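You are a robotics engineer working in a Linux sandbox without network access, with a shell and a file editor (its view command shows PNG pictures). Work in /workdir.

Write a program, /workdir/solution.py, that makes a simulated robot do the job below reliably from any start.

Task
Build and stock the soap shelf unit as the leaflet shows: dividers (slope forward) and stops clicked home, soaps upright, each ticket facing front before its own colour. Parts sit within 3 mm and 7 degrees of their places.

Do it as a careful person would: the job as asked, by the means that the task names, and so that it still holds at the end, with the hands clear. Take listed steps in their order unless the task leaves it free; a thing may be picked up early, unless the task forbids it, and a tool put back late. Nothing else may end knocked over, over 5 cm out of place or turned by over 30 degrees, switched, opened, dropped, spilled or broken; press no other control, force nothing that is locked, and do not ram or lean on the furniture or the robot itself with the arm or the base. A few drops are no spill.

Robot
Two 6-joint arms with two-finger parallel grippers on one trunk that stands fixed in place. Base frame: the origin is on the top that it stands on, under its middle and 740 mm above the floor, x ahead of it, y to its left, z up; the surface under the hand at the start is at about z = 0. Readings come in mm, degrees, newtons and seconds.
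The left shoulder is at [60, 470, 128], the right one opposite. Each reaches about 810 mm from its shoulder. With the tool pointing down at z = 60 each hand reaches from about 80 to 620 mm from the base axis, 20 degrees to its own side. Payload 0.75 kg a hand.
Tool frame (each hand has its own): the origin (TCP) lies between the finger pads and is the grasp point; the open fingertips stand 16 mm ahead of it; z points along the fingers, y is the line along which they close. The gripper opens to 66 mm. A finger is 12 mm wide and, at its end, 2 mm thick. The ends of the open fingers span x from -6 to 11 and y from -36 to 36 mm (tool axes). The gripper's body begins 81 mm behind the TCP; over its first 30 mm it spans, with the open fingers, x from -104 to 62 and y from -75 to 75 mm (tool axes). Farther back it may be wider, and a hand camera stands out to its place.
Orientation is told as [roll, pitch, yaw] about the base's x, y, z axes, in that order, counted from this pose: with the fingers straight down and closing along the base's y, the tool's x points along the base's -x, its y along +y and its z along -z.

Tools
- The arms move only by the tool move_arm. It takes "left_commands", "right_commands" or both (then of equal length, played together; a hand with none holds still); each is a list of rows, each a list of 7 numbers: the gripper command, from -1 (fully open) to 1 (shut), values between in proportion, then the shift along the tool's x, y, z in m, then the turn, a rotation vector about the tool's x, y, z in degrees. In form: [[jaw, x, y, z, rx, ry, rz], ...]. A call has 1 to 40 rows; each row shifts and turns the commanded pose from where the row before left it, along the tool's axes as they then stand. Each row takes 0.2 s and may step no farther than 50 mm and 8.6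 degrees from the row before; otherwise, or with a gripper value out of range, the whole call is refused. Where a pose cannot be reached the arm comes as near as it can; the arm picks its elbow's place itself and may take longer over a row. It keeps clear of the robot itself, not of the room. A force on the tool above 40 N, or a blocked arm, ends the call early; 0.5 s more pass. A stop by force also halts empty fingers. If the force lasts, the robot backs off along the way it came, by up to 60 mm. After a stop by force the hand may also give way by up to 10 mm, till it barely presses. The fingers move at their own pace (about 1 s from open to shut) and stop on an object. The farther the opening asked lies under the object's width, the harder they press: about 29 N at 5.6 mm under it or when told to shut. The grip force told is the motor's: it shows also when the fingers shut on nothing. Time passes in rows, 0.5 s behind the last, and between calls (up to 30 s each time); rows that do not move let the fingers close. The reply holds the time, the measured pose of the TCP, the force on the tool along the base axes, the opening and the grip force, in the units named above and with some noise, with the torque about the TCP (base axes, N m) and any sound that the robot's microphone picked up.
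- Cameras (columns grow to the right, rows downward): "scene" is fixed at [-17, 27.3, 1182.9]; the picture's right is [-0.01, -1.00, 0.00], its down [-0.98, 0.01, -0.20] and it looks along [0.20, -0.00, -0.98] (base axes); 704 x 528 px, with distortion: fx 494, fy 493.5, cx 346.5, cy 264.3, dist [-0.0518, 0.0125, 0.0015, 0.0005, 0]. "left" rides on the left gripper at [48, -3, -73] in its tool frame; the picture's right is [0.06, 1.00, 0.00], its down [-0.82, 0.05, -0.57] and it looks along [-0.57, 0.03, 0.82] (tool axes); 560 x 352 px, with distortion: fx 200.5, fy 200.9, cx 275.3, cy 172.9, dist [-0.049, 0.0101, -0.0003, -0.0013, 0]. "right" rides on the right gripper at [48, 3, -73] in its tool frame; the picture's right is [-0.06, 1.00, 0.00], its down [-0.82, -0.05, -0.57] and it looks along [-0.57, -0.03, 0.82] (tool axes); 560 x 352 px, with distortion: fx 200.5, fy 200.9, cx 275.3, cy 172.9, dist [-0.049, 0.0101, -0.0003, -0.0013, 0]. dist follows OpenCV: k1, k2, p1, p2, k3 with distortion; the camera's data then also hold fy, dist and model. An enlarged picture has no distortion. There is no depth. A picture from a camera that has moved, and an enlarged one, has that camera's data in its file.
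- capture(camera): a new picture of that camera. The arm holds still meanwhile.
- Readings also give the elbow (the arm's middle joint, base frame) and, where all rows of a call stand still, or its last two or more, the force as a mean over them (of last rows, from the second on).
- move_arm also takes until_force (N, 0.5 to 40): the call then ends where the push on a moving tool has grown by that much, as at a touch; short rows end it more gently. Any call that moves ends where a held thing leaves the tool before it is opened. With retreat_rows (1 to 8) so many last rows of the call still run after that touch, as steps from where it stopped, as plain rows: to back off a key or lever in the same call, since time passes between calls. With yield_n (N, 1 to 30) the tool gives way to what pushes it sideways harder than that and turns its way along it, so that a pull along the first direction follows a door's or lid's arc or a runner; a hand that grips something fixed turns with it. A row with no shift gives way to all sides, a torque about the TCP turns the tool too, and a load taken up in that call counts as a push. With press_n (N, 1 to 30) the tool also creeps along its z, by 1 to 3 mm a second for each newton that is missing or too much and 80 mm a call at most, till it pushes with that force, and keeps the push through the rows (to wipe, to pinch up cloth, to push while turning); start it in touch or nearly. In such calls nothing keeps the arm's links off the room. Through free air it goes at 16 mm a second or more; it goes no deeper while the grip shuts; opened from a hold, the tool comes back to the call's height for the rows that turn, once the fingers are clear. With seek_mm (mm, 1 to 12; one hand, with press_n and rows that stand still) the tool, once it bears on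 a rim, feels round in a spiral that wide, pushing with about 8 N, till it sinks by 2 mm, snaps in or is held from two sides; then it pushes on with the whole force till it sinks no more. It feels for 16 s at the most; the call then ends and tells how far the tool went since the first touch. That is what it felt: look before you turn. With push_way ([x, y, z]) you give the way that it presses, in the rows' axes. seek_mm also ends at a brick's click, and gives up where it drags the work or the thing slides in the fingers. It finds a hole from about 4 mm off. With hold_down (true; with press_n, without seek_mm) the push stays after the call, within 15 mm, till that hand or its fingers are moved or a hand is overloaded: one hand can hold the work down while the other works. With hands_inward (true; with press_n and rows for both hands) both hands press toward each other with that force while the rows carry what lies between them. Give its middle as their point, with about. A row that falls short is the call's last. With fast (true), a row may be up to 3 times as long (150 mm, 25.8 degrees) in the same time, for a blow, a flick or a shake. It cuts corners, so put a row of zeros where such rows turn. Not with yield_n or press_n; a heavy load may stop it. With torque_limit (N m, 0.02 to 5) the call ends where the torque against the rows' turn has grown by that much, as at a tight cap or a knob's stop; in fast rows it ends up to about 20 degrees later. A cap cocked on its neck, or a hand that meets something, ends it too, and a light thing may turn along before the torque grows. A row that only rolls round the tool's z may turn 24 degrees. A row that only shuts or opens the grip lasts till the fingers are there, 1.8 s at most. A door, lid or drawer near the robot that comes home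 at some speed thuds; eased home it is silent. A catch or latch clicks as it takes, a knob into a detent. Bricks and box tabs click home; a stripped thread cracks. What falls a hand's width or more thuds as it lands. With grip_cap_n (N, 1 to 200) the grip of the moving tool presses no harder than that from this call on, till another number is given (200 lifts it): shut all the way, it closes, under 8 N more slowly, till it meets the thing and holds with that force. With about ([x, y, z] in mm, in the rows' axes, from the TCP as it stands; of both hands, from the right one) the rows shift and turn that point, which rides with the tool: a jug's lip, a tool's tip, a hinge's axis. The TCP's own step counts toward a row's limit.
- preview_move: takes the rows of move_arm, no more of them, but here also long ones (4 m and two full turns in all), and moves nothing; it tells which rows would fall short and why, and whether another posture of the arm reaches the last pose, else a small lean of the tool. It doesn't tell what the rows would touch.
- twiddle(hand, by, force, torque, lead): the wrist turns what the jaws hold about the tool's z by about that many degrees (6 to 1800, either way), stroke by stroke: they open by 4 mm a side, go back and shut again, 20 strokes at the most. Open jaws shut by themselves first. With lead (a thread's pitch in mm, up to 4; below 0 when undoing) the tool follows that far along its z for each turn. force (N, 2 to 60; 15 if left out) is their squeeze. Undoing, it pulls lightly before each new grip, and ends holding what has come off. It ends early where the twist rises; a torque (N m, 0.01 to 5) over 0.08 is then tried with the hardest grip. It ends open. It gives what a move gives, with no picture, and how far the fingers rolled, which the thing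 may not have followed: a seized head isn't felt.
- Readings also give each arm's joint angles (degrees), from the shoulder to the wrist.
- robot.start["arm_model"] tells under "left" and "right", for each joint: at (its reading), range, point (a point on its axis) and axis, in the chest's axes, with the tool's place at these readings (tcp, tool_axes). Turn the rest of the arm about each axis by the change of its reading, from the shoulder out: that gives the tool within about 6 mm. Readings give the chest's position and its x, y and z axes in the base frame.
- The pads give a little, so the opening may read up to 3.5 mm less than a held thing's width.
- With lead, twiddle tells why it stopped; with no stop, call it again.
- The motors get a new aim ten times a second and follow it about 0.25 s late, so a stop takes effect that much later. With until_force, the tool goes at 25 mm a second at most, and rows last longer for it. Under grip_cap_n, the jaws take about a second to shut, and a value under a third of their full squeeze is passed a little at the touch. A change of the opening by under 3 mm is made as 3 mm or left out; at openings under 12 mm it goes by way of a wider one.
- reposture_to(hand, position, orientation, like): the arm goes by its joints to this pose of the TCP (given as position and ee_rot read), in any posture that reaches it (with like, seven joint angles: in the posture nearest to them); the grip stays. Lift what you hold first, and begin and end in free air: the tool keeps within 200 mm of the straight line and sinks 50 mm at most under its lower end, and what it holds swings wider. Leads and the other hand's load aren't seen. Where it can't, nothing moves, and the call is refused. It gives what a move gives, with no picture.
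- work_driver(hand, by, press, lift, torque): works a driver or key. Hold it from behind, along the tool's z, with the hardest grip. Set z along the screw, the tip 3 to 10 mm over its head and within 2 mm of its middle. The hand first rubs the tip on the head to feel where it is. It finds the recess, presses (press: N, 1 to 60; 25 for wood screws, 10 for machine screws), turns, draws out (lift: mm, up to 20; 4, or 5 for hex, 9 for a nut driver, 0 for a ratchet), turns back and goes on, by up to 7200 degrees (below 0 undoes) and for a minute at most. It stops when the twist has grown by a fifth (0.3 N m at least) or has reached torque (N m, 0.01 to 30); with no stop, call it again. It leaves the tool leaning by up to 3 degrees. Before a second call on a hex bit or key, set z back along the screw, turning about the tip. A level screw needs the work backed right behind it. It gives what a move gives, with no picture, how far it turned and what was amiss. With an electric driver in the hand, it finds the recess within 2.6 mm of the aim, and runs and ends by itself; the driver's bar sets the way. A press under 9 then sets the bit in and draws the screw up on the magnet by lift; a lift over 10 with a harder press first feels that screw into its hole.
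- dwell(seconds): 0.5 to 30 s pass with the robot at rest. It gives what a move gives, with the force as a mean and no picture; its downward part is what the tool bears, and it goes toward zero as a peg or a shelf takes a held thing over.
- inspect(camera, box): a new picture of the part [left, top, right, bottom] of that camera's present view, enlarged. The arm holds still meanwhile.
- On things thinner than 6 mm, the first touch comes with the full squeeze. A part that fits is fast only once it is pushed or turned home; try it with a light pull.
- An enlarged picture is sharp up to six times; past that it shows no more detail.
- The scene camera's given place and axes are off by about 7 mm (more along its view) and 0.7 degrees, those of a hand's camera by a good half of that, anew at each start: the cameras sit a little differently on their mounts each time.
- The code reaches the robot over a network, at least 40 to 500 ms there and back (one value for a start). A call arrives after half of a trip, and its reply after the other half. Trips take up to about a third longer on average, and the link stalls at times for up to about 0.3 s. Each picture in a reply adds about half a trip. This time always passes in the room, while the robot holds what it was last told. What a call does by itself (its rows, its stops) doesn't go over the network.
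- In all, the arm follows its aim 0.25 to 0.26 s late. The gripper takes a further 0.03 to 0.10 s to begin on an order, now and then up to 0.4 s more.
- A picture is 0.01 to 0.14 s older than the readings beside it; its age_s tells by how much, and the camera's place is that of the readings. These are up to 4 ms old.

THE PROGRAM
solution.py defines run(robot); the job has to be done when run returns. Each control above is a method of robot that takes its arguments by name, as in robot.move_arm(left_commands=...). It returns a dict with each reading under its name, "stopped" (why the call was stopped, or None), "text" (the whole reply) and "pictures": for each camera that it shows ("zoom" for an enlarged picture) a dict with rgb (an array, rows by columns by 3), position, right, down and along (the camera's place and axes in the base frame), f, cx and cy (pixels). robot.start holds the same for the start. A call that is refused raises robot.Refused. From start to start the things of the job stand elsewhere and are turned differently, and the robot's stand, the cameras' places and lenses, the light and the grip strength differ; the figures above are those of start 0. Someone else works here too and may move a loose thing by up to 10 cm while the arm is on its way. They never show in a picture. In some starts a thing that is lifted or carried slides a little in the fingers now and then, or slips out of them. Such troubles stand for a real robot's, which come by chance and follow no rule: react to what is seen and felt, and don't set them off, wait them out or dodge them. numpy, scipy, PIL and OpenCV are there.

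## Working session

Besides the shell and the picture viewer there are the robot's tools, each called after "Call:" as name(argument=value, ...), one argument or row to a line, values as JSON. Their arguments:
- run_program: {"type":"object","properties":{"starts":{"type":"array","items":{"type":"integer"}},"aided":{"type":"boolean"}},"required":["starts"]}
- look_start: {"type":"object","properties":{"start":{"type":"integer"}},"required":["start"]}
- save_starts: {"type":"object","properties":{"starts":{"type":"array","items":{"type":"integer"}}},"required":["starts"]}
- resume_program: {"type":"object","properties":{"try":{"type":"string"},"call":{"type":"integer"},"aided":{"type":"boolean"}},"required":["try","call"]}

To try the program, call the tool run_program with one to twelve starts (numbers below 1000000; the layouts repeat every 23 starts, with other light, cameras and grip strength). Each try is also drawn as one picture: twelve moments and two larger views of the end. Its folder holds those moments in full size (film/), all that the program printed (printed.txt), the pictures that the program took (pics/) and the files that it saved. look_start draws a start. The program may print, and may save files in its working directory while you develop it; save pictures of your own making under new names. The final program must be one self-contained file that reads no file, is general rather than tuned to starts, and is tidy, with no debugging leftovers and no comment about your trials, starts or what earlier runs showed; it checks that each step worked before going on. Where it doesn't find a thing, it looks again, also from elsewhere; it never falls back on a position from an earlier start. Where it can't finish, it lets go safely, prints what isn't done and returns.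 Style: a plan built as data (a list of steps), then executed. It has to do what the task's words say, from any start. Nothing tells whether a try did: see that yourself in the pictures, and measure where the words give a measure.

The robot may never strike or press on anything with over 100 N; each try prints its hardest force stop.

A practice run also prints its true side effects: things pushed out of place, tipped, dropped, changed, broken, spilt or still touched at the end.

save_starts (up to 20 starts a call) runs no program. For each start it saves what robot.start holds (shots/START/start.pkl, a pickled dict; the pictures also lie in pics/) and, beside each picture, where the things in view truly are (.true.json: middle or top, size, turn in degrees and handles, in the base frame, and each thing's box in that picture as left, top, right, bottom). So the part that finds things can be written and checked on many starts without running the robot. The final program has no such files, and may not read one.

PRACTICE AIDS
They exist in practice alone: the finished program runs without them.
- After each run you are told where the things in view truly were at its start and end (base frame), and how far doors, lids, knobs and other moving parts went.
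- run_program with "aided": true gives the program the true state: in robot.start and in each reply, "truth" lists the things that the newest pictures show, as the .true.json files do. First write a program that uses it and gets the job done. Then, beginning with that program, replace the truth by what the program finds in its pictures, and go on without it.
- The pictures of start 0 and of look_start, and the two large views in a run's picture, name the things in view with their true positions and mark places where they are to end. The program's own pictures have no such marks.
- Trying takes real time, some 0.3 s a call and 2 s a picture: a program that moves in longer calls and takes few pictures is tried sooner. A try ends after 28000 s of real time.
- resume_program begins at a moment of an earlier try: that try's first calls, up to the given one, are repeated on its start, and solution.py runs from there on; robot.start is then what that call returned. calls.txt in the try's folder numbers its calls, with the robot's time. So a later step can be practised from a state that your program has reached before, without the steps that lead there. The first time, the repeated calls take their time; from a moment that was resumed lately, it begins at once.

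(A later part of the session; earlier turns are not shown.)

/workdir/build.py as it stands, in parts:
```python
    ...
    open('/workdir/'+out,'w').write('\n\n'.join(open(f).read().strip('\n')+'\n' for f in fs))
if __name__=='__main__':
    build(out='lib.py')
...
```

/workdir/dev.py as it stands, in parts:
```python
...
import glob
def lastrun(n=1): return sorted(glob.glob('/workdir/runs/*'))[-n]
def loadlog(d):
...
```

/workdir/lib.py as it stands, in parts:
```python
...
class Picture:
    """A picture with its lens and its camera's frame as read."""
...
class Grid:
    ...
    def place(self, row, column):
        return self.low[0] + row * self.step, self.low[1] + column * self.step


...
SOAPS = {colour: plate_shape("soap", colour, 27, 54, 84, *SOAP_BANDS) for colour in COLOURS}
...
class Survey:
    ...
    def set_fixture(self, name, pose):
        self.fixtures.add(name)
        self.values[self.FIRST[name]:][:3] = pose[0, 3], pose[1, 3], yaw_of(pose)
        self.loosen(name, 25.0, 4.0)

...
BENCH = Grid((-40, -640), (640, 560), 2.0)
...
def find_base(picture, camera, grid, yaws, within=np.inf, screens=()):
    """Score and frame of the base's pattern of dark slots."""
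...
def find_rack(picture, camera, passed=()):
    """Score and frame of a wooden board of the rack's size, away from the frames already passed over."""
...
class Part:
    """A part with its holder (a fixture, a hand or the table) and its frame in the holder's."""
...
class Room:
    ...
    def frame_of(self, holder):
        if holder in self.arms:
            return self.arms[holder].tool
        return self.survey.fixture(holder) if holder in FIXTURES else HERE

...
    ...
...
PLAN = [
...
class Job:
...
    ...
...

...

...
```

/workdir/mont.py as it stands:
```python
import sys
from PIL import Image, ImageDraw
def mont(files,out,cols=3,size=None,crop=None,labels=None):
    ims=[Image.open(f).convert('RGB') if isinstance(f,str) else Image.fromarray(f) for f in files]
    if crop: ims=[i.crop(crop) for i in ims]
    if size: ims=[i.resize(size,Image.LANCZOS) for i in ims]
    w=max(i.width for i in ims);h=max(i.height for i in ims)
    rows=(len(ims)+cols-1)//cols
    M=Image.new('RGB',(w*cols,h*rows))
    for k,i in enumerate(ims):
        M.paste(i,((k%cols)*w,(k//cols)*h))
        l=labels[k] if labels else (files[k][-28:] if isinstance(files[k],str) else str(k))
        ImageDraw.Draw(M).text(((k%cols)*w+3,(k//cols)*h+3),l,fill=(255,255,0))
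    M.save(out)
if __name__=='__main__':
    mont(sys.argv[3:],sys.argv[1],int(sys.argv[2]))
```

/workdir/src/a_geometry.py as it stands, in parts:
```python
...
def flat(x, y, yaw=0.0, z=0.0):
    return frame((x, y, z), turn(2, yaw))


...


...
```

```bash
        """Shift of the point and turn, in the robot's axes, still wanting to a tool frame."""
        now = self.tool
        turned = Rotation.from_matrix(tool[:3, :3] @ now[:3, :3].T).as_rotvec(degrees=True)
        return np.r_[apply(tool, self.point) - apply(now, self.point), turned]

    def slopes(self):
        """Shift of the point and turn of the tool for a degree of each joint."""
        tool, points, axes = chain(self.shoulder, self.survey.true_joints(self.side, self.q))
        return np.vstack([np.radians(np.cross(axes, apply(tool, self.point) - points)).T, axes.T])

    def correction(self, tool, slack):
        """The small move of as few joints as pays, toward a tool frame."""
        slopes, miss, best = self.slopes() / slack[:, None], self.miss(tool) / slack, (np.inf, None)
        for joints in self.CHOICES:
            step = np.zeros(6)
            step[joints] = np.linalg.lstsq(slopes[:, joints], miss, rcond=None)[0]
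            cost = np.sum((slopes @ step - miss) ** 2) + np.sum((slopes[:, joints] * self.SCATTER[joints]) ** 2)
            if cost < best[0]:
                best = (cost, step)
        return self.q + best[1]

    def settle(self, tool, slack, tries=7):
        """Correct until the tool is at a frame, within a slack for each shift and turn that grows with each try."""
        slack = np.array(slack, float)
        for attempt in range(tries):
            if np.all(np.abs(self.miss(tool)) < slack * (1 + 0.1 * attempt)):
                break
            self.follow([self.correction(tool, slack)])

    def push(self, newtons):
        """Bear straight down on what the point rests on."""
        torques = -newtons * np.degrees(self.slopes()[2]) / 1000
        self.command([self.led(self.q, np.clip(torques, -1, 1)) + torques / self.STIFFNESS] * 2)

    def set_jaw(self, opening, **options):
        self.opening = float(np.clip(opening, 0, WIDEST))
        self.command([self.led(self.q, 0)] * 5, **options)

    def park(self):
        """Draw the hand up and in, then swing it out to its own side."""
        if not self.parked:
            rest = joints_for(self.shoulder, tool_at((300, 520 * self.outward, 260), 10 * self.outward))
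            lift = self.line([raised(self.tool, max(0.0, 150 - apply(self.tool, self.point)[2]))], 25)
            self.follow(lift + [np.r_[lift[-1][0], rest[1:5], lift[-1][5]], rest])
            self.parked = True
E
cat > src/h_room.py <<'E'
# ---------------------------------------------------------------- what stands where

@dataclass(eq=False)
class Part:
    """A part with its holder (a fixture, a hand or the table) and its frame in the holder's."""
    shape: Shape
    holder: str
    pose: np.ndarray
    home: bool = False


FIXTURES = {"base": BASE, "rack": RACK}
HOLDERS = ("base", "rack", "table")
HERE = np.eye(4)
BACKDROP = (block((-900, 900), (-900, 900), (300, 350), "table", edges=False), HERE)
UPRIGHT = [flat(0, 0, yaw) for yaw in range(0, 180, 10)]


def racked_parts():
    rows = [(DIVIDER, x, 0.0) for x in RACK_DIVIDER_XS]
    rows += [(shape, x, y) for shape, x in ((FRONT_STOP, RACK_FRONT_STOP_X), (BACK_STOP, RACK_BACK_STOP_X)) for y in LANES]
    rows += [(TICKETS[colour], 0.0, y) for colour, y in zip(("orange", "green", "pink"), LANES)]
    return [Part(shape, "rack", flat(x, y, 0, RACK_FLOOR)) for shape, x, y in rows]


def keep_outs(base, rack):
    """Room left to the other kit beside the rack, the leaflet behind the base, the camera's pole and the arms' feet."""
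    def space(xs, ys, zs):
        return block(xs, ys, zs, "table", spacing=1e3)

    foot = max(190.0, apply(inverse(base) @ rack, RACK.corners)[:, 0].max() + 15)
    leaflet = wedge("table", (90, (foot + 54, foot + 250), (-230, 230)), (260, (foot + 156, foot + 250), (-230, 230)), spacing=1e3)
    return [(space((-50, 330), (112, 250), (0, 100)), rack), (space((-50, 330), (138, 700), (0, 130)), rack), (leaflet, base),
            (space((-25, 25), (-25, 25), (0, 1200)), HERE), (space((-45, 45), (-45, 45), (0, 25)), HERE)] + [
            (space((-100, 115), (y - 55, y + 55), (0, 160)), HERE) for y in (-470, 470)]


class Room:
    """The robot's picture of the bench, kept up to date from its cameras."""

    def __init__(self, robot):
        self.robot = robot
        self.survey = Survey(robot.start)
        self.arms = {side: Arm(robot, self.survey, side) for side in SIDES}
        self.parts = racked_parts()
        self.surroundings = []

    def frame_of(self, holder):
        if holder in self.arms:
            return self.arms[holder].tool
        return self.survey.fixture(holder) if holder in FIXTURES else HERE

    def pose_of(self, part):
        return self.frame_of(part.holder) @ part.pose

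    def bodies_on(self, holder, without=None):
        """A holder's own body and its parts, in the holder's frame."""
        own = [(FIXTURES[holder], HERE)] if holder in FIXTURES else []
        return own + [body for part in self.parts if part.holder == holder and part is not without
                      for body in placed(part.shape, part.pose)]

    def bodies(self, holders=HOLDERS, without=None):
        return [body for holder in holders if holder in self.survey.fixtures or holder not in FIXTURES
                for body in moved(self.frame_of(holder), self.bodies_on(holder, without))]

    def obstacles(self, without=None):
        return Obstacles(self.bodies(without=without) + self.surroundings)

    def hand_screens(self, camera, without=None):
        """The fingers and what they hold, in their own camera's frame."""
        if camera not in self.arms:
            return []
        bodies = fingers(self.arms[camera].width) + self.bodies_on(camera, without)
        return moved(inverse(self.survey.mount(camera)), bodies)

    def capture(self, camera):
        return Picture(self.robot.capture(camera=camera)["pictures"][camera])

    def zoom(self, camera, picture, points, margin=6):
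        """An enlarged picture of the points (camera's frame) of a wide one."""
        pixels = picture.project(points)
        low = np.clip(pixels.min(0) - margin, 0, picture.size - 24)
        high = np.clip(pixels.max(0) + margin, low + 24, picture.size)
        return Picture(self.robot.inspect(camera=camera, box=[int(v) for v in (*low, *high)])["pictures"]["zoom"])

    def zoom_on(self, camera, wide, solid, pose, margin):
        return self.zoom(camera, wide, apply(inverse(self.survey.camera(camera, wide)) @ pose, solid.corners), margin)

    def fit_fixture(self, camera, picture, name, near=None):
        """Fit a fixture with its parts, beginning where it is expected or at a frame in the room."""
        guess, doubt = self.survey.predict(camera, picture, name)
        others = self.bodies([holder for holder in HOLDERS if holder != name])
        scenery = [(TABLE, HERE)] + moved(inverse(self.frame_of(name)), others)
        start = None if near is None else inverse(self.survey.camera(camera, picture)) @ near
        return fit_edges(picture, guess, 4 * doubt, self.bodies_on(name), scenery, self.hand_screens(camera),
                         reaches_for(picture, guess, doubt), start)

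    def fit_part(self, camera, picture, part, doubt, pose=None):
        """Fit one part, expected at a frame in the room; the fit's frame is given in the room, too."""
        pose, view = self.pose_of(part) if pose is None else pose, self.survey.camera(camera, picture)
        scenery = moved(inverse(self.pose_of(part)), [(TABLE, HERE)] + self.bodies(without=part))
        guess = inverse(view) @ pose
        fit = fit_edges(picture, guess, doubt, placed(part.shape, HERE), scenery, self.hand_screens(camera, part),
                        reaches_for(picture, guess, doubt / 4))
        return replace(fit, pose=view @ fit.pose)

    def fit_fingers(self, side, wide):
        """Learn how the camera sits on the hand from the fingertips."""
        model, mount = fingers(self.arms[side].width, FINGER_SEEN), self.survey.mount(side)
        tips = np.concatenate([apply(pose, solid.corners[solid.corners[:, 2] > 0]) for solid, pose in model])
        picture = self.zoom(side, wide, apply(inverse(mount), tips), 40)
        guess, doubt = self.survey.predict(side, picture, "fingers")
        fits = [fit_edges(picture, guess, doubt, model, [BACKDROP], [], (24, 16, 10, 6, 4, 3, 2, 2), guess @ frame((x, y, 0)))
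                for x, y in ((0, 0), (4, 0), (-4, 0), (0, 4), (0, -4))]
        fit = max(fits, key=lambda fit: fit.seen)
        if fit.share > 0.6:
            self.survey.add(side, picture, "fingers", fit)
        return fit

    def look(self, side, name):
        """A fixture's frame as this hand's camera sees it now, and the picture."""
        picture = self.capture(side)
        fit = self.fit_fixture(side, picture, name)
        if fit.share < 0.45:
            raise Trouble(f"the {name} is not where it was")
        self.survey.add(side, picture, name, fit)
        return self.survey.camera(side, picture) @ fit.pose, picture

    def first_look(self, side):
        """Find the base in the picture of a hand camera that is still far off; its lanes look alike."""
        picture = self.capture(side)
        self.fit_fingers(side, picture)
        base = self.survey.fixture("base")
        _, match = find_base(picture, inverse(base) @ self.survey.camera(side, picture), Grid((-140, -180), (140, 180), 2),
                             np.arange(-12, 13, 2), 70, self.hand_screens(side))
        fits = [self.fit_fixture(side, picture, "base", base @ match @ flat(0, y)) for y in LANES]
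        fit = max(fits, key=lambda fit: fit.share * fit.seen ** 0.25)
        if fit.share < 0.55:
            raise Trouble(f"the {side} hand's camera does not find the base")
        self.survey.add(side, picture, "base", fit)

    def find_fixtures(self):
        """Find the base and the rack from above."""
        wide = self.capture("scene")
        view = self.survey.camera("scene", wide)
        found = {"base": find_base(wide, view, BENCH, np.arange(-20, 21, 2))[1], "rack": find_rack(wide, view)[1]}
        for name, pose in found.items():
            self.survey.set_fixture(name, pose)
        for name, pose in found.items():
            picture = self.zoom_on("scene", wide, FIXTURES[name], pose, 14)
            fit = self.fit_fixture("scene", picture, name, pose)
            if fit.share < 0.4:
                raise Trouble(f"the {name} was not found")
            self.survey.add("scene", picture, name, fit)
        self.surroundings = keep_outs(self.frame_of("base"), self.frame_of("rack"))

    def open_table(self, camera, picture):
        """The pixels in which loose things can stand on the table."""
        view, (width, height) = self.survey.camera(camera, picture), picture.size
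        rays = picture.rays(np.dstack(np.meshgrid(np.arange(0.0, width, 4), np.arange(0.0, height, 4)))) @ view[:3, :3].T
        points = view[:3, 3] + rays * ((40 - view[2, 3]) / np.minimum(rays[..., 2:], -1e-3))
        free = (np.abs(points[..., 0] - 260) < 320) & (points[..., 1] > -660)
        free &= apply(inverse(self.frame_of("rack")), points)[..., 1] < 100
        free = cv2.resize(free.astype(np.float32), (width, height))
        for solid, pose in self.bodies(FIXTURES):
            if apply(inverse(view) @ pose, solid.corners)[:, 2].min() > 20:
                free *= 1 - filled(outline(picture, inverse(view) @ pose, solid), picture.size)
        return free

    def find_soaps(self, camera):
        """Bring the soaps on the table up to date from a new picture."""
        wide = self.capture(camera)
        view, like, free = self.survey.camera(camera, wide), likeness(wide), self.open_table(camera, wide)
        for colour, shape in SOAPS.items():
            unseen = [part for part in self.parts if part.shape is shape and part.holder == "table"]
            new = []
            for _, pose in find_coloured(wide, view, like[colour] * free, shape.solids[0], UPRIGHT):
                same = [part for part in unseen if distance(part.pose, pose) < 12 and abs(wrap(yaw_of(part.pose) - yaw_of(pose), 180)) < 25]
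                if same:
                    unseen.remove(same[0])
                    continue
                part = Part(shape, "table", pose)
                picture = self.zoom_on(camera, wide, shape.solids[0], pose, 12)
                fit = self.fit_part(camera, picture, part, spread((8, 8, 1), (0.5, 0.5, 12)))
                if fit.share > 0.5:
                    new.append(Part(shape, "table", levelled(fit.pose)))
            for part in new:
                if sum(other.shape is shape for other in self.parts) >= 2 and unseen:
                    self.parts.remove(unseen.pop(int(np.argmin([distance(part.pose, other.pose) for other in unseen]))))
                self.parts.append(part)
E
python3 - <<'E'
from ed import sub
sub('src/a_geometry.py','from dataclasses import dataclass','from dataclasses import dataclass, replace')
sub('src/a_geometry.py','''def wrap(''','''def levelled(t):
    return flat(t[0, 3], t[1, 3], yaw_of(t))


def distance(a, b):
    return float(np.linalg.norm(a[:3, 3] - b[:3, 3]))


def wrap(''')
sub('src/d_fitting.py','''def spread(''','''def reaches_for(picture, guess, doubt):
    """How many pixels to search on each side of an edge, round by round."""
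    reach = np.clip(3 * math.sqrt(np.trace(doubt[:3, :3])) * picture.focal[0] / np.linalg.norm(guess[:3, 3]), 4, 20)
    return (reach, reach, reach / 1.5, reach / 2, 3, 2, 1.5, 1.5) if reach > 5 else (4, 3, 2, 1.5)


def spread(''')
E
cat > src/i_planning.py <<'E'
# ---------------------------------------------------------------- choosing hands, grips and ways

@dataclass(frozen=True, eq=False)
class Grip:
    """The tool's frame in the part's, with the width held, the openings before and after, and the squeeze."""
    tool: np.ndarray
    width: float
    approach: float
    release: float
    newtons: float
    cost: float


@dataclass(frozen=True, eq=False)
class Place:
    """Where a part is to stand. It comes in by the points of its way (back, up) and is lined up at the second."""
    holder: str
    pose: np.ndarray
    way: tuple


@dataclass(frozen=True, eq=False)
class Hop:
    part: Part
    side: str
    grip: Grip
    place: Place
    cost: float


PINCH_DEPTHS = {"divider": 18.0, "front stop": 14.0, "back stop": 13.0, "ticket": 14.0, "soap": 7.5}
ONTO_TABLE = ((0, 35), (0, 12), (0, 3))


@functools.cache
def grips_for(shape):
    """Grips on a part's top: across a plate's faces, or either way across a soap, which is squeezed gently."""
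    if shape.kind == "soap":
        kinds = [(0, shape.length, WIDEST, shape.length + 4, 11, 0.0), (90, shape.thickness, 48, shape.thickness + 7, 11, 1.0)]
    else:
        kinds = [(90, shape.thickness, 18, 14, 200, 0.0)]
    pinch, grips = (shape.height - PINCH_DEPTHS[shape.kind]) * UP, []
    for (yaw, *sizes, cost), about, tilt in itertools.product(kinds, (0, 180), range(-40, 41, 8)):
        tool = tool_at(pinch, yaw + about, tilt) @ frame(-PINCH)
        grips.append(Grip(tool, *sizes, cost + (tilt / 16) ** 2 + (tilt < 0) * 0.3))
    return grips


def posture_cost(arm, tool, rise):
    """How ill a tool frame, and the same one raised, suits an arm; inf beyond its reach."""
    span = max(arm.span(tool) + 4, arm.span(raised(tool, rise)))
    if span > arm.LONGEST:
        return np.inf
    q = arm.survey.joints(arm.side, tool)
    spare = min(np.min(q - JOINT_LOW), np.min(JOINT_HIGH - q), q[4] - 20)
    return np.inf if spare < 6 else (max(span - 570, 0) / 25) ** 2 + max(25 - spare, 0) / 15 + (q[5] / 150) ** 2


def crowding_cost(obstacles, tool, opening):
    """How near the hand comes to other things; inf where it would touch."""
    tips = obstacles.clearance(moved(tool, fingers(opening, FINGER[:1])), 6.0) - 1
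    rest = obstacles.clearance(moved(tool, fingers(opening, FINGER[1:])), 12.0) - 4
    body = obstacles.clearance([(solid, tool) for solid in HAND_BODY], 24.0) - 8
    spare = min(tips / 5, rest / 8, body / 16)
    return np.inf if spare < 0 else 4 * (1 - spare) ** 2


class Planner:
    """Chooses the next carry toward a place: straight there, or to a halt from which it can be gripped anew."""

    RELAY = 7.0

    def __init__(self, room):
        self.room = room
        self.mishaps = collections.Counter()

    def costs(self, part, pose, rise, taking):
        """The cost of each hand and grip for a part standing at a frame in the room."""
        obstacles, costs = self.room.obstacles(part), {}
        for (side, arm), grip in itertools.product(self.room.arms.items(), grips_for(part.shape)):
            cost = posture_cost(arm, pose @ grip.tool, rise)
            if cost < np.inf:
                cost += crowding_cost(obstacles, pose @ grip.tool, grip.approach if taking else grip.release)
            if cost < np.inf:
                costs[side, grip] = cost + grip.cost / 2
        return costs

    def arrivals(self, part, place):
        """The cost of each hand and grip at a place, with the way round that the part goes there."""
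        turns = [flat(0, 0, yaw) for yaw in ((0, 180) if part.shape.kind == "soap" else (0,))]
        places = [replace(place, pose=place.pose @ t) for t in turns]
        return [(each, self.costs(part, self.room.frame_of(each.holder) @ each.pose, each.way[1][1], False)) for each in places]

    def best_hop(self, part, departures, arrivals):
        hops = [Hop(part, *key, place, departures[key] + costs[key] + 3 * self.mishaps[part, key[0]] + 3 * self.mishaps[key])
                for place, costs in arrivals for key in costs.keys() & departures.keys()]
        return min(hops, key=lambda hop: hop.cost, default=None)

    def table_halts(self, part):
        """Free spots between the arms at which a soap can change hands."""
        obstacles = self.room.obstacles(part)
        spots = [flat(x, y) for x in range(110, 260, 25) for y in range(-180, 121, 30)]
        gaps = [obstacles.clearance(placed(part.shape, raised(spot, 1)), 45.0) for spot in spots]
        worth = [room - abs(spot[1, 3]) / 6 - abs(spot[0, 3] - 150) / 10 if room > 14 else -np.inf for spot, room in zip(spots, gaps)]
        return [Place("table", spots[i] @ flat(0, 0, yaw), ONTO_TABLE) for i in np.argsort(worth)[::-1][:4]
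                if worth[i] > -np.inf for yaw in (0, 90)]

    def next_hop(self, parts, place, halts):
        """The first carry of the cheapest way to bring one of the parts to a place."""
        departures = {part: self.costs(part, self.room.pose_of(part), 15, True) for part in parts}
        arrivals = {part: self.arrivals(part, place) for part in parts}
        hops = [self.best_hop(part, departures[part], arrivals[part]) for part in parts]
        if min((hop.cost for hop in hops if hop), default=np.inf) > self.RELAY:
            for part in parts:
                for halt in self.table_halts(part) if part.shape.kind == "soap" else halts:
                    first = self.best_hop(part, departures[part], self.arrivals(part, halt))
                    if first:
                        onward = self.costs(part, self.room.frame_of(halt.holder) @ halt.pose, 15, True)
                        second = self.best_hop(part, onward, arrivals[part])
                        hops.append(second and replace(first, cost=first.cost + second.cost + self.RELAY))
        if not any(hops):
            raise Trouble("no hand reaches both the part and its place")
        return min(filter(None, hops), key=lambda hop: hop.cost)

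    def route(self, arm, goal):
        """Joint angles up, across as low as is clear of everything, and down to a tool frame."""
        obstacles, start = self.room.obstacles(), arm.tool
        bodies = hand(max(arm.width, arm.opening)) + self.room.bodies_on(arm.side)
        heights = [apply(tool, arm.point)[2] for tool in (start, goal)]
        best = (-np.inf, None)
        for level in np.arange(min(heights), max(*heights, 220) + 30, 15):
            up, over = (raised(tool, max(level - height, 0)) for tool, height in zip((start, goal), heights))
            a, b = arm.joints(up), arm.joints(over)
            count = int(max(distance(up, over) / 15, np.abs(b - a).max() / 8)) + 1
            room = 18.0
            for q in np.linspace(a, b, count + 1):
                tool = self.room.survey.tool(arm.side, q)
                room = min(obstacles.clearance(moved(tool, bodies), room), apply(tool, arm.point)[2] - 10)
                if room <= best[0]:
                    break
            if room > best[0] + 1:
                best = (room, arm.line([up], 20) + [a, b, b] + arm.line([goal], 25, over))
            if best[0] >= 17:
                break
        return best[1]
E
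cat > src/j_handling.py <<'E'
# ---------------------------------------------------------------- taking and putting

def squared(held, width_axis):
    """A held part's frame in the tool, with the faces that the fingers press on set true between them."""
    across = held[:3, width_axis] * np.sign(held[1, width_axis])
    true = twist(np.r_[0, 0, 0, np.degrees(np.cross(across, (0, 1, 0)))])
    held = frame(PINCH) @ true @ frame(-PINCH) @ held
    return shifted(held, (0, -held[1, 3], 0))


class Handler:
    """Carries parts, looking before each grip and each tight spot."""

    # Trial offsets across and along a slot, and the pushes that click a part home.
    SEARCH = ((0, 0), (0, 0), (0, 2), (0, -2), (1.5, 0), (-1.5, 0), (0, 4), (0, -4), (0, 0))
    PUSHES = (12, 18, 24, 30, 35)

    def __init__(self, room, planner):
        self.room, self.planner = room, planner

    def travel(self, arm, goal):
        for other in self.room.arms.values():
            if other is not arm:
                other.park()
        arm.follow(self.planner.route(arm, goal))

    def calibrate(self, arm):
        """Learn how an arm and its camera truly stand from a few views of the base."""
        for number, (x, y, z, yaw, tilt) in enumerate(((0, 70, 140, -80, 10), (-20, 80, 125, 0, 0), (-30, 70, 125, -45, 20))):
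            self.travel(arm, tool_at(self.room.frame_of("base")[:3, 3] + (x, y * arm.outward, z), yaw * arm.outward, tilt))
            if number == 0:
                self.room.first_look(arm.side)
            else:
                self.room.look(arm.side, "base")

    def locate(self, arm, part, doubt):
        """A standing part's frame as the hand's camera sees it."""
        if part.holder in FIXTURES:
            holder, picture = self.room.look(arm.side, part.holder)
            pose = holder @ part.pose
            fit = self.room.fit_part(arm.side, picture, part, spread(0.7, 1.0), pose)
        else:
            fit = self.room.fit_part(arm.side, self.room.capture(arm.side), part, spread((doubt, doubt, 1.5), (0.4, 0.4, doubt)))
            pose = fit.pose
        if fit.share < 0.4:
            raise Trouble(f"a {part.shape.kind} is not where it was")
        if part.holder == "table":
            part.pose = levelled(pose)
        return pose

    def take(self, hop):
        arm, part, grip = self.room.arms[hop.side], hop.part, hop.grip
        above = PINCH_DEPTHS[part.shape.kind] + 12
        arm.opening = grip.approach
        self.travel(arm, raised(self.room.pose_of(part) @ grip.tool, above + 16))
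        tool = self.locate(arm, part, 8) @ grip.tool
        if part.holder == "table":
            arm.go(raised(tool, above))
            tool = self.locate(arm, part, 3) @ grip.tool
            arm.settle(raised(tool, above), (1.5, 1.5, 3, 1.5, 1.5, 1.5))
        arm.go(raised(tool, above), tool, step=8)
        arm.settle(tool, (0.8, 0.8, 1.6, 1.3, 1.3, 0.8))
        pose = self.locate(arm, part, 2)
        if np.abs(arm.miss(pose @ grip.tool)[:2]).max() > 1.5:
            arm.settle(pose @ grip.tool, (0.8, 0.8, 1.6, 1.3, 1.3, 0.8))
        tool = arm.tool
        arm.set_jaw(0, grip_cap_n=grip.newtons)
        if not max(grip.width - 4, 0.7) < arm.width < grip.width + 2:
            raise Trouble(f"the fingers missed a {part.shape.kind}")
        if part.holder in FIXTURES:
            self.room.survey.loosen(part.holder, *((1.5, 0.5) if part.holder == "rack" else (0.2, 0.1)))
        part.holder, arm.load = arm.side, part
        part.pose = squared(inverse(tool) @ pose, int(grip.width == part.shape.length))
        arm.go(raised(tool, 8), raised(tool, 16), step=6, free=False)

    def check_hold(self, arm, grip, picture):
        """Make sure that the part is still held."""
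        if arm.width < max(grip.width - 4, 0.7):
            raise Trouble(f"a {arm.load.shape.kind} slipped out")

    def lead_in(self, arm, hop):
        """Bring the held part along its place's way; the tool's frame with the part seated."""
        place, part = hop.place, arm.load

        def tool_for(holder, back, up, offset=(0, 0)):
            return holder @ shifted(place.pose @ flat(*offset), (back, 0, up)) @ inverse(part.pose)

        def look():
            seen, picture = self.room.look(arm.side, "base") if place.holder == "base" else (HERE, self.room.capture(arm.side))
            self.check_hold(arm, hop.grip, picture)
            return seen

        start, gate, *inside = place.way
        self.travel(arm, tool_for(self.room.frame_of(place.holder), *start))
        holder = look()
        arm.go(tool_for(holder, *start), tool_for(holder, *gate))
        for offset in self.SEARCH:
            holder = look()
            arm.settle(tool_for(holder, *gate, offset), (0.55, 0.55, 1.8, 0.9, 0.9, 0.5) if place.holder == "base" else (3, 3, 4, 1, 1, 3))
            arm.go(*(tool_for(holder, *point, offset) for point in inside), step=5, free=False)
            if arm.miss(tool_for(holder, 0, 0))[2] < -6.5:
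                arm.go(tool_for(holder, inside[-1][0], -2, offset), step=4, free=False)
            if arm.miss(tool_for(holder, 0, 0))[2] > -6.5:
                return tool_for(holder, 0, 0)
            arm.go(tool_for(holder, *gate), step=6, free=False)
        raise Trouble(f"a {part.shape.kind} does not go into its place")

    def click_home(self, arm):
        for newtons in self.PUSHES:
            if not arm.heard("snap"):
                arm.push(newtons)
        arm.push(0)

    def put(self, hop, click):
        """Stand the held part in its place and let go; True if it clicked."""
        arm, part = self.room.arms[hop.side], hop.part
        arm.sounds.clear()
        seated = self.lead_in(arm, hop)
        if click:
            self.click_home(arm)
        elif part.shape.kind in ("soap", "ticket"):
            arm.go(raised(seated, -1.5), step=4, free=False)
        arm.set_jaw(hop.grip.release)
        part.holder, part.pose, arm.load = hop.place.holder, hop.place.pose, None
        tool = arm.tool
        arm.go(raised(tool, 14), raised(tool, PINCH_DEPTHS[part.shape.kind] + 22), step=8, free=False)
        self.locate(arm, part, 3)
        return arm.heard("snap")
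E
cat > src/k_job.py <<'E'
# ---------------------------------------------------------------- the job

@dataclass(frozen=True, eq=False)
class Step:
    """One part of the leaflet: its name, its shape, its place in the base, and whether it has to click."""
    name: str
    shape: Shape
    place: Place
    click: bool = False


def slot(x, y, yaw, start):
    return Place("base", flat(x, y, yaw, SLOT_FLOOR), ((0, start), (0, 14), (0, 3)))


def shelf(x, y, way):
    return Place("base", flat(x, y, 0, DECK), way)


FRONT_SOAP_X, BACK_SOAP_X = -12.2, 16.5
INTO_FRONT_ROW = ((6, 64), (4, 56), (4, 18), (0, 6), (0, 2))
INTO_BACK_ROW = ((14, 66), (0.3, 57), (0, 2))
LEFT_TO_RIGHT = list(zip(COLOURS, LANES))
RIGHT_TO_LEFT = LEFT_TO_RIGHT[::-1]

# The slots fill from the right, so that a free one is left in which a part can change hands.
PLAN = [
    *(Step(f"divider {n} from the right", DIVIDER, slot(DIVIDER_X, y, 90, 32), True) for n, y in enumerate(DIVIDER_YS[::-1], 1)),
    *(Step(f"front stop of the {colour} lane", FRONT_STOP, slot(FRONT_STOP_X, y, 0, 60), True) for colour, y in RIGHT_TO_LEFT),
    *(Step(f"back stop of the {colour} lane", BACK_STOP, slot(BACK_STOP_X, y, 0, 68), True) for colour, y in RIGHT_TO_LEFT),
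    *(Step(f"{colour} ticket", TICKETS[colour], slot(TICKET_X, y, 0, 32)) for colour, y in RIGHT_TO_LEFT),
    *(Step(f"front {colour} soap", SOAPS[colour], shelf(FRONT_SOAP_X, y, INTO_FRONT_ROW)) for colour, y in LEFT_TO_RIGHT),
    *(Step(f"back {colour} soap", SOAPS[colour], shelf(BACK_SOAP_X, y, INTO_BACK_ROW)) for colour, y in LEFT_TO_RIGHT),
]


class Job:
    """Works through the plan."""

    ATTEMPTS = 4

    def __init__(self, robot):
        self.room = Room(robot)
        self.planner = Planner(self.room)
        self.handler = Handler(self.room, self.planner)

    def park(self):
        for arm in self.room.arms.values():
            arm.park()

    def prepare(self):
        self.park()
        self.room.find_fixtures()
        for side in ("right", "left"):
            self.handler.calibrate(self.room.arms[side])
        self.park()
        self.room.find_soaps("scene")

    def occupant(self, place):
        return next((part for part in self.room.parts if part.holder == "base" and distance(part.pose, place.pose) < 8), None)

    def done(self, step):
        part = self.occupant(step.place)
        return part is not None and part.home

    def advance(self, step):
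        """Make one carry toward a step."""
        if step.shape.kind == "soap":
            self.park()
            self.room.find_soaps("scene")
        standing = self.occupant(step.place)
        parts = [standing] if standing else [part for part in self.room.parts if part.shape is step.shape and not part.home]
        parts = [part for part in parts if part.holder == "base"] or parts
        if not parts:
            raise Trouble(f"no {step.shape.kind} was found")
        halts = [other.place for other in PLAN if other.shape.kind == step.shape.kind and other is not step and not self.occupant(other.place)]
        hop = self.planner.next_hop(parts, step.place, halts)
        final = hop.place.holder == "base" and distance(hop.place.pose, step.place.pose) < 1
        try:
            self.handler.take(hop)
            clicked = self.handler.put(hop, final and step.click)
        except Trouble:
            self.planner.mishaps.update([(hop.part, hop.side), (hop.side, hop.grip)])
            raise
        hop.part.home = clicked if step.click else final

    def carry_out(self, step):
        for _ in range(self.ATTEMPTS):
            if not self.done(step):
                self.advance(step)
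        return self.done(step)


def run(robot):
    job = Job(robot)
    job.prepare()
    for step in PLAN:
        if not job.carry_out(step):
            break
    job.park()
E
python3 - <<'E'
from ed import sub
sub('src/a_geometry.py','import itertools','import collections\nimport functools\nimport itertools')
sub('src/c_models.py','@dataclass(frozen=True)\nclass Shape','@dataclass(frozen=True, eq=False)\nclass Shape')
E
python3 build.py && python3 -c "import lib"; python3 - <<'E'
from dev import *
L=loadlog(6)
print(L[0][2].keys()); print(L[1][2].keys()); print(L[1][2]['text'])
for e in L:
    if e[2].get('stopped'): print(e[2]['stopped'],'|',e[2]['text'][-600:]);break
for e in L:
    if e[0]=='capture': print(e[2].keys(), str(e[2].get('truth'))[:500]);break
E
```

```text
dict_keys(['stopped', 'text', 'time', 'left_position', 'left_ee_rot', 'left_ft_force', 'left_ft_torque', 'left_gripper_width', 'left_gripper_force', 'left_joint angles', 'left_elbow', 'right_position', 'right_ee_rot', 'right_ft_force', 'right_ft_torque', 'right_gripper_width', 'right_gripper_force', 'right_joint angles', 'right_elbow', 'chest position', 'chest axes', 'truth', 'pictures', 'arm_model'])
dict_keys(['stopped', 'text', 'time', 'left_position', 'left_ee_rot', 'left_ft_force', 'left_ft_torque', 'left_gripper_width', 'left_gripper_force', 'left_joint angles', 'left_elbow', 'right_position', 'right_ee_rot', 'right_ft_force', 'right_ft_torque', 'right_gripper_width', 'right_gripper_force', 'right_joint angles', 'right_elbow', "left joints allow a turn about the tool's z of", 'chest position', 'chest axes', 'truth', 'pictures'])
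time: 3.4
left_position: [300.7, 520.3, 246.7]
left_ee_rot: [-1.1, 0.4, 9.7]
left_ft_force: [6.4, 0.6, 2.9]
left_ft_torque: [0.09, -0.09, 0.03]
left_gripper_width: 66.0
left_gripper_force: 0.0
left_joint angles: [-12.6, -21.0, 0.0, 107.8, 1.0, 93.7, -2.9]
left_elbow: [9.0, 458.9, 429.0]
right_position: [332.7, -122.7, 256.6]
right_ee_rot: [-0.5, 0.4, 0.0]
right_ft_force: [1.9, 3.0, 2.7]
right_ft_torque: [-0.21, 0.11, -0.01]
right_gripper_width: 66.0
right_gripper_force: 0.1
right_joint angles: [51.9, 18.2, 0.0, 59.9, 0.1, 102.6, 51.8]
right_elbow: [153.0, -351.9, 394.0]
left joints allow a turn about the tool's z of: [170.0, -170.0]
chest position: [0.0, -0.1, 127.9]
chest axes: [[1.0, 0.0, 0.0], [0.0, 1.0, 0.0], [0.0, 0.0, 1.0]]
stopped in row 3 (left hand): the force on the tool passed its limit at 48 N (the readings are from after the stop); the commanded pose is now the measured one | ot: [0.9, 0.3, -10.1]
right_ft_force: [0.4, 0.4, 0.8]
right_ft_torque: [0.01, -0.02, -0.01]
right_gripper_width: 66.0
right_gripper_force: 0.2
right_joint angles: [-13.4, -21.6, 0.0, 108.3, 0.9, 93.8, -3.2]
right_elbow: [6.0, -457.0, 429.1]
left joints allow a turn about the tool's z of: [230.0, -110.0]
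chest position: [0.0, -0.1, 127.9]
chest axes: [[1.0, 0.0, 0.0], [0.0, 1.0, 0.0], [0.0, 0.0, 1.0]]
stops so far: 1, the hardest at 48 N
stopped in row 3 (left hand): the force on the tool passed its limit at 48 N (the readings are from after the stop); the commanded pose is now the measured one
dict_keys(['stopped', 'taken', 'truth', 'pictures']) [{'name': 'green price ticket', 'centre': [204.0, 184.0, 23.0], 'size': [48.0, 3.0, 34.0], 'yaw': -84.0, 'tilt': 0, 'foot_top_z': [6.0, 40.0]}, {'name': 'green soap carton', 'centre': [148.0, -48.0, 42.0], 'size': [54.0, 27.0, 84.0], 'yaw': -72.0, 'tilt': 0, 'foot_top_z': [0.0, 84.0]}, {'name': 'green soap carton', 'centre': [242.0, -231.0, 42.0], 'size': [54.0, 27.0, 84.0], 'yaw': -126.0, 'tilt': 0, 'foot_top_z': [0.0, 84.0]}, {'name': 'pink price ticket', 'centre': [211.0, 120.0, 23.0], 'size'
```

```bash
cd /workdir && cat > /tmp/p1.py <<'E'
import sys,time; sys.path.insert(0,'/workdir')
from dev import *; from lib import *
class Fake:
    def __init__(s,st): s.start=st
def setup(n):
    s=pickle.load(open(f'/workdir/shots/{n}/start.pkl','rb'));p=Picture(s['pictures']['scene'])
    tr=json.load(open(f'/workdir/shots/{n}/pics/000_scene.true.json'))['things']
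    _,B=find_base(p,p.pose,BENCH,np.arange(-20,21,2));_,Rk=find_rack(p,p.pose)
    g=[x for x in tr if x['name']=='green price ticket'][0];off=np.array(g['centre'][:2])-Rk[:2,3]
    J=Job(Fake(s));R=J.room
    R.survey.set_fixture('base',flat(*(B[:2,3]+off)));R.survey.set_fixture('rack',flat(*g['centre'][:2],g['yaw']+90))
    R.surroundings=keep_outs(R.frame_of('base'),R.frame_of('rack'))
    for x in tr:
        if 'soap' in x['name']: R.parts.append(Part(SOAPS[x['name'].split()[0]],'table',flat(*x['centre'][:2],x['yaw']+90)))
    return J
def gname(g,shape):
    i=grips_for(shape).index(g);return ('W','w','T','t')[i//11+(0 if shape.kind=='soap' else 2)]+str(i%11*8-40)
if __name__=='__main__':
  for n in map(int,sys.argv[1:]):
    J=setup(n);R=J.room;t=time.time();o=f"{n} base {R.frame_of('base')[:2,3].round()} rack {R.frame_of('rack')[:2,3]} soaps {len(R.parts)-13}:";hops=0
    for step in PLAN:
        o+=' |'
        for k in range(4):
            if J.done(step):break
            parts=[p for p in R.parts if p.shape is step.shape and not p.home];parts=[p for p in parts if p.holder=='base'] or parts
            if not parts: o+=' none';break
            halts=[x.place for x in PLAN if x.shape.kind==step.shape.kind and x is not step and not J.occupant(x.place)]
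            try: h=J.planner.next_hop(parts,step.place,halts)
            except Trouble: o+=' FAIL';break
            h.part.holder,h.part.pose=h.place.holder,h.place.pose;h.part.home=h.place.holder=='base' and distance(h.place.pose,step.place.pose)<1
            o+=f" {h.side[0].upper()}{gname(h.grip,step.shape)}:{h.cost:.0f}";hops+=1
    print(o,'hops',hops,f'{time.time()-t:.0f}s',flush=True)
E
(python3 /tmp/p1.py 0 1 2 3 4 5 6 7 8 9 > /tmp/o1 2>&1 & python3 /tmp/p1.py 10 11 12 13 14 15 16 17 18 19 > /tmp/o2 2>&1; wait; cat /tmp/o1 /tmp/o2)
```

```text
0 base [ 288. -149.] rack [132.  97.] soaps 6: | RT16:2 | RT16:3 | RT24:5 | Lt8:1 | RT0:4 | RT0:6 | FAIL | RT0:0 | RT16:1 | RT24:4 | RT16:5 | RT0:0 | RT8:0 | Rw0:0 | RT0:1 | RT0:1 | Rw0:0 | FAIL | Rw0:0 hops 17 2s
1 base [283.   3.] rack [145. 277.] soaps 6: | Lt24:5 | Lt0:0 | Lt0:0 | Lt0:0 | Lt0:5 | Lt0:4 | FAIL | Lt8:1 | Lt0:0 | Lt-8:1 | Lt-16:10 RT0:0 | Lt0:0 | Lt0:0 | RT16:2 | Rt0:1 | RT8:1 | RW0:7 Lw0:0 | FAIL | Rw-16:2 hops 19 3s
2 base [ 279. -103.] rack [199. 173.] soaps 6: | Lt0:8 Rt0:0 | Lt0:8 Rt0:0 | Lt16:2 | Lt0:0 | Lt0:12 RT0:1 | Lt0:12 RT0:1 | FAIL | RT16:2 | Lt16:3 | Lt0:3 | Lt-8:11 RT0:0 | RT8:1 | Lt0:0 | RW0:0 | Rt0:1 | Rt0:1 | Rw0:0 | FAIL | Rw0:0 hops 22 3s
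3 base [ 284. -151.] rack [184.  89.] soaps 6: | Rt-16:4 | RT24:6 | Lt8:8 Rt0:0 | Lt8:1 | RT0:4 | FAIL | FAIL | RT0:0 | RT16:1 | RT32:6 | RT16:5 | RT0:0 | RT8:0 | Rw0:0 | Rt0:1 | Rt0:1 | Rw0:1 | FAIL | RW0:0 hops 17 2s
4 base [290. -50.] rack [204. 184.] soaps 6: | Lt0:8 Rt0:0 | Lt24:4 | Lt0:0 | Lt0:0 | Lt0:12 RT0:1 | Lt0:4 | FAIL | RT24:3 | Lt8:1 | Lt-8:1 | Lt-16:10 RT0:0 | Lt0:0 | Lt0:0 | Lw0:0 | Rt0:1 | RT0:1 | RW0:1 | FAIL | Rw0:0 hops 20 3s
5 base [289.   3.] rack [155. 255.] soaps 6: | Lt0:8 Rt0:0 | Lt0:0 | Lt0:0 | Lt0:0 | Lt0:5 | Lt0:4 | FAIL | Lt16:1 | Lt0:0 | Lt-8:1 | Lt-16:10 RT8:0 | Lt0:0 | Lt0:0 | RT16:2 | RT0:1 | RT0:1 | Rw8:8 LW0:0 | FAIL | RW0:0 hops 20 3s
6 base [282. -49.] rack [190. 225.] soaps 6: | Lt0:8 Rt0:0 | Lt16:3 | Lt0:0 | Lt0:0 | Lt0:12 RT0:1 | Lt0:4 | FAIL | Lt24:3 | Lt8:1 | Lt-8:1 | Lt-16:10 RT0:0 | Lt0:0 | Lt0:0 | Rw0:0 | Rt0:1 | RT-8:2 | Rw0:1 | FAIL | Rw-24:3 hops 20 3s
7 base [284. -51.] rack [230. 183.] soaps 6: | Lt0:8 Rt0:0 | Lt24:4 | Lt0:0 | Lt0:0 | Lt0:12 RT0:1 | Lt0:4 | FAIL | Lt24:3 | Lt8:1 | Lt-8:1 | Lt-16:10 RT0:0 | Lt0:0 | Lt0:0 | RW0:0 | Rt0:1 | RT0:1 | Rw0:1 | FAIL | Rw0:0 hops 20 3s
8 base [290. -53.] rack [158. 225.] soaps 6: | Lt0:8 Rt0:0 | Lt24:4 | Lt0:0 | Lt0:0 | Lt0:12 RT0:1 | Lt0:4 | FAIL | Lt24:4 | Lt8:1 | Lt-8:1 | Lt-16:10 RT0:0 | Lt0:0 | Lt0:0 | RW0:0 | RT0:1 | RT16:2 | RW0:1 | FAIL | Rw-24:6 hops 20 3s
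9 base [285. -53.] rack [235. 199.] soaps 6: | Lt0:8 Rt0:0 | Lt24:4 | Lt0:0 | Lt0:0 | Lt0:12 RT0:1 | Lt0:4 | FAIL | Lt24:3 | Lt8:1 | Lt-8:1 | Lt-16:10 RT0:0 | Lt0:0 | Lt0:0 | Rw0:0 | RT0:1 | RT0:1 | RW0:1 | FAIL | RW8:1 hops 20 2s
10 base [281. -50.] rack [169. 204.] soaps 6: | Lt0:8 Rt0:0 | Lt16:3 | Lt0:0 | Lt0:0 | Lt0:12 RT0:1 | Lt0:4 | FAIL | Lt24:4 | Lt8:1 | Lt-8:1 | Lt-16:10 RT0:0 | Lt0:0 | Lt0:0 | Rw0:0 | Rt0:1 | RT0:1 | Rw0:1 | FAIL | RW0:0 hops 20 3s
11 base [284. -48.] rack [218. 184.] soaps 6: | Lt0:8 Rt0:0 | Lt16:3 | Lt0:0 | Lt0:0 | Lt0:12 RT0:1 | Lt0:4 | FAIL | Lt24:3 | Lt8:1 | Lt-8:1 | Lt-16:10 RT0:0 | Lt0:0 | Lt0:0 | RW0:0 | RT0:1 | Rt0:1 | RW0:1 | FAIL | RW0:1 hops 20 3s
12 base [286. -42.] rack [206. 180.] soaps 5: | Lt0:8 Rt0:0 | Lt16:3 | Lt0:0 | Lt0:0 | Lt0:12 RT0:1 | Lt0:4 | FAIL | Lt24:3 | Lt8:0 | Lt-8:1 | Lt-16:12 RT8:2 | Lt16:3 | Lt0:0 | LW0:0 | Rt0:1 | Rt0:1 | RW8:1 | none | Rw0:0 hops 20 2s
13 base [284. -93.] rack [230. 127.] soaps 6: | Lt0:8 Rt0:0 | Lt0:8 Rt0:0 | Lt8:2 | Lt0:0 | RT0:6 | Lt0:12 RT0:1 | FAIL | RT16:1 | Lt16:2 | Lt0:2 | Lt-8:10 RT0:0 | RT8:0 | Lt0:0 | RW0:0 | RT0:1 | RT0:1 | RW0:1 | FAIL | Rw0:0 hops 21 2s
14 base [286. -99.] rack [192. 165.] soaps 6: | Lt0:8 Rt0:0 | Lt0:8 Rt0:0 | Lt16:2 | Lt0:0 | Lt0:12 RT0:1 | Lt0:12 RT0:1 | FAIL | RT16:1 | Lt16:3 | Lt0:3 | Lt-8:11 RT0:0 | RT8:1 | Lt0:0 | RW0:0 | RT0:1 | Rt0:1 | Rw0:0 | FAIL | Rw0:0 hops 22 3s
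15 base [281. -51.] rack [237. 201.] soaps 6: | Lt0:8 Rt0:0 | Lt16:3 | Lt0:0 | Lt0:0 | Lt0:12 RT0:1 | Lt0:4 | FAIL | Lt24:3 | Lt8:1 | Lt-8:1 | Lt-16:10 RT0:0 | Lt0:0 | Lt0:0 | RW0:0 | RT0:1 | RT0:1 | Rw0:1 | FAIL | Rw0:0 hops 20 3s
16 base [286. -51.] rack [198. 177.] soaps 6: | Lt0:8 Rt0:0 | Lt24:4 | Lt0:0 | Lt0:0 | Lt0:12 RT0:1 | Lt0:4 | FAIL | RT16:2 | Lt8:1 | Lt-8:1 | Lt-16:10 RT0:0 | Lt0:0 | Lt0:0 | RW0:0 | RT0:1 | RT0:1 | Rw8:2 | FAIL | Rw0:0 hops 20 3s
17 base [289. -52.] rack [233. 210.] soaps 6: | Lt0:8 Rt0:0 | Lt24:4 | Lt0:0 | Lt0:0 | Lt0:12 RT0:1 | Lt0:4 | FAIL | Lt24:3 | Lt8:1 | Lt-8:1 | Lt-16:10 RT0:0 | Lt0:0 | Lt0:0 | RW0:0 | Rt0:1 | RT0:1 | Lw0:1 | FAIL | Rw0:0 hops 20 3s
18 base [289. -48.] rack [133. 192.] soaps 6: | Lt0:8 Rt0:0 | Lt16:3 | Lt0:0 | Lt0:0 | Lt0:12 RT0:1 | Lt0:4 | FAIL | RT24:3 | Lt8:1 | Lt-8:1 | Lt-16:10 RT0:0 | Lt0:0 | Lt0:0 | Rw0:0 | RT0:1 | RT0:1 | Rw8:1 | FAIL | RW0:0 hops 20 2s
19 base [287.   1.] rack [143. 255.] soaps 6: | Lt0:8 Rt0:0 | Lt0:1 | Lt0:0 | Lt0:0 | Lt0:5 | Lt0:4 | FAIL | Lt16:1 | Lt0:0 | Lt-8:1 | Lt-16:10 RT8:0 | Lt0:0 | Lt0:0 | RT16:2 | Rt0:1 | RT0:1 | Rw8:7 LW0:0 | FAIL | RW16:3 hops 20 3s
```

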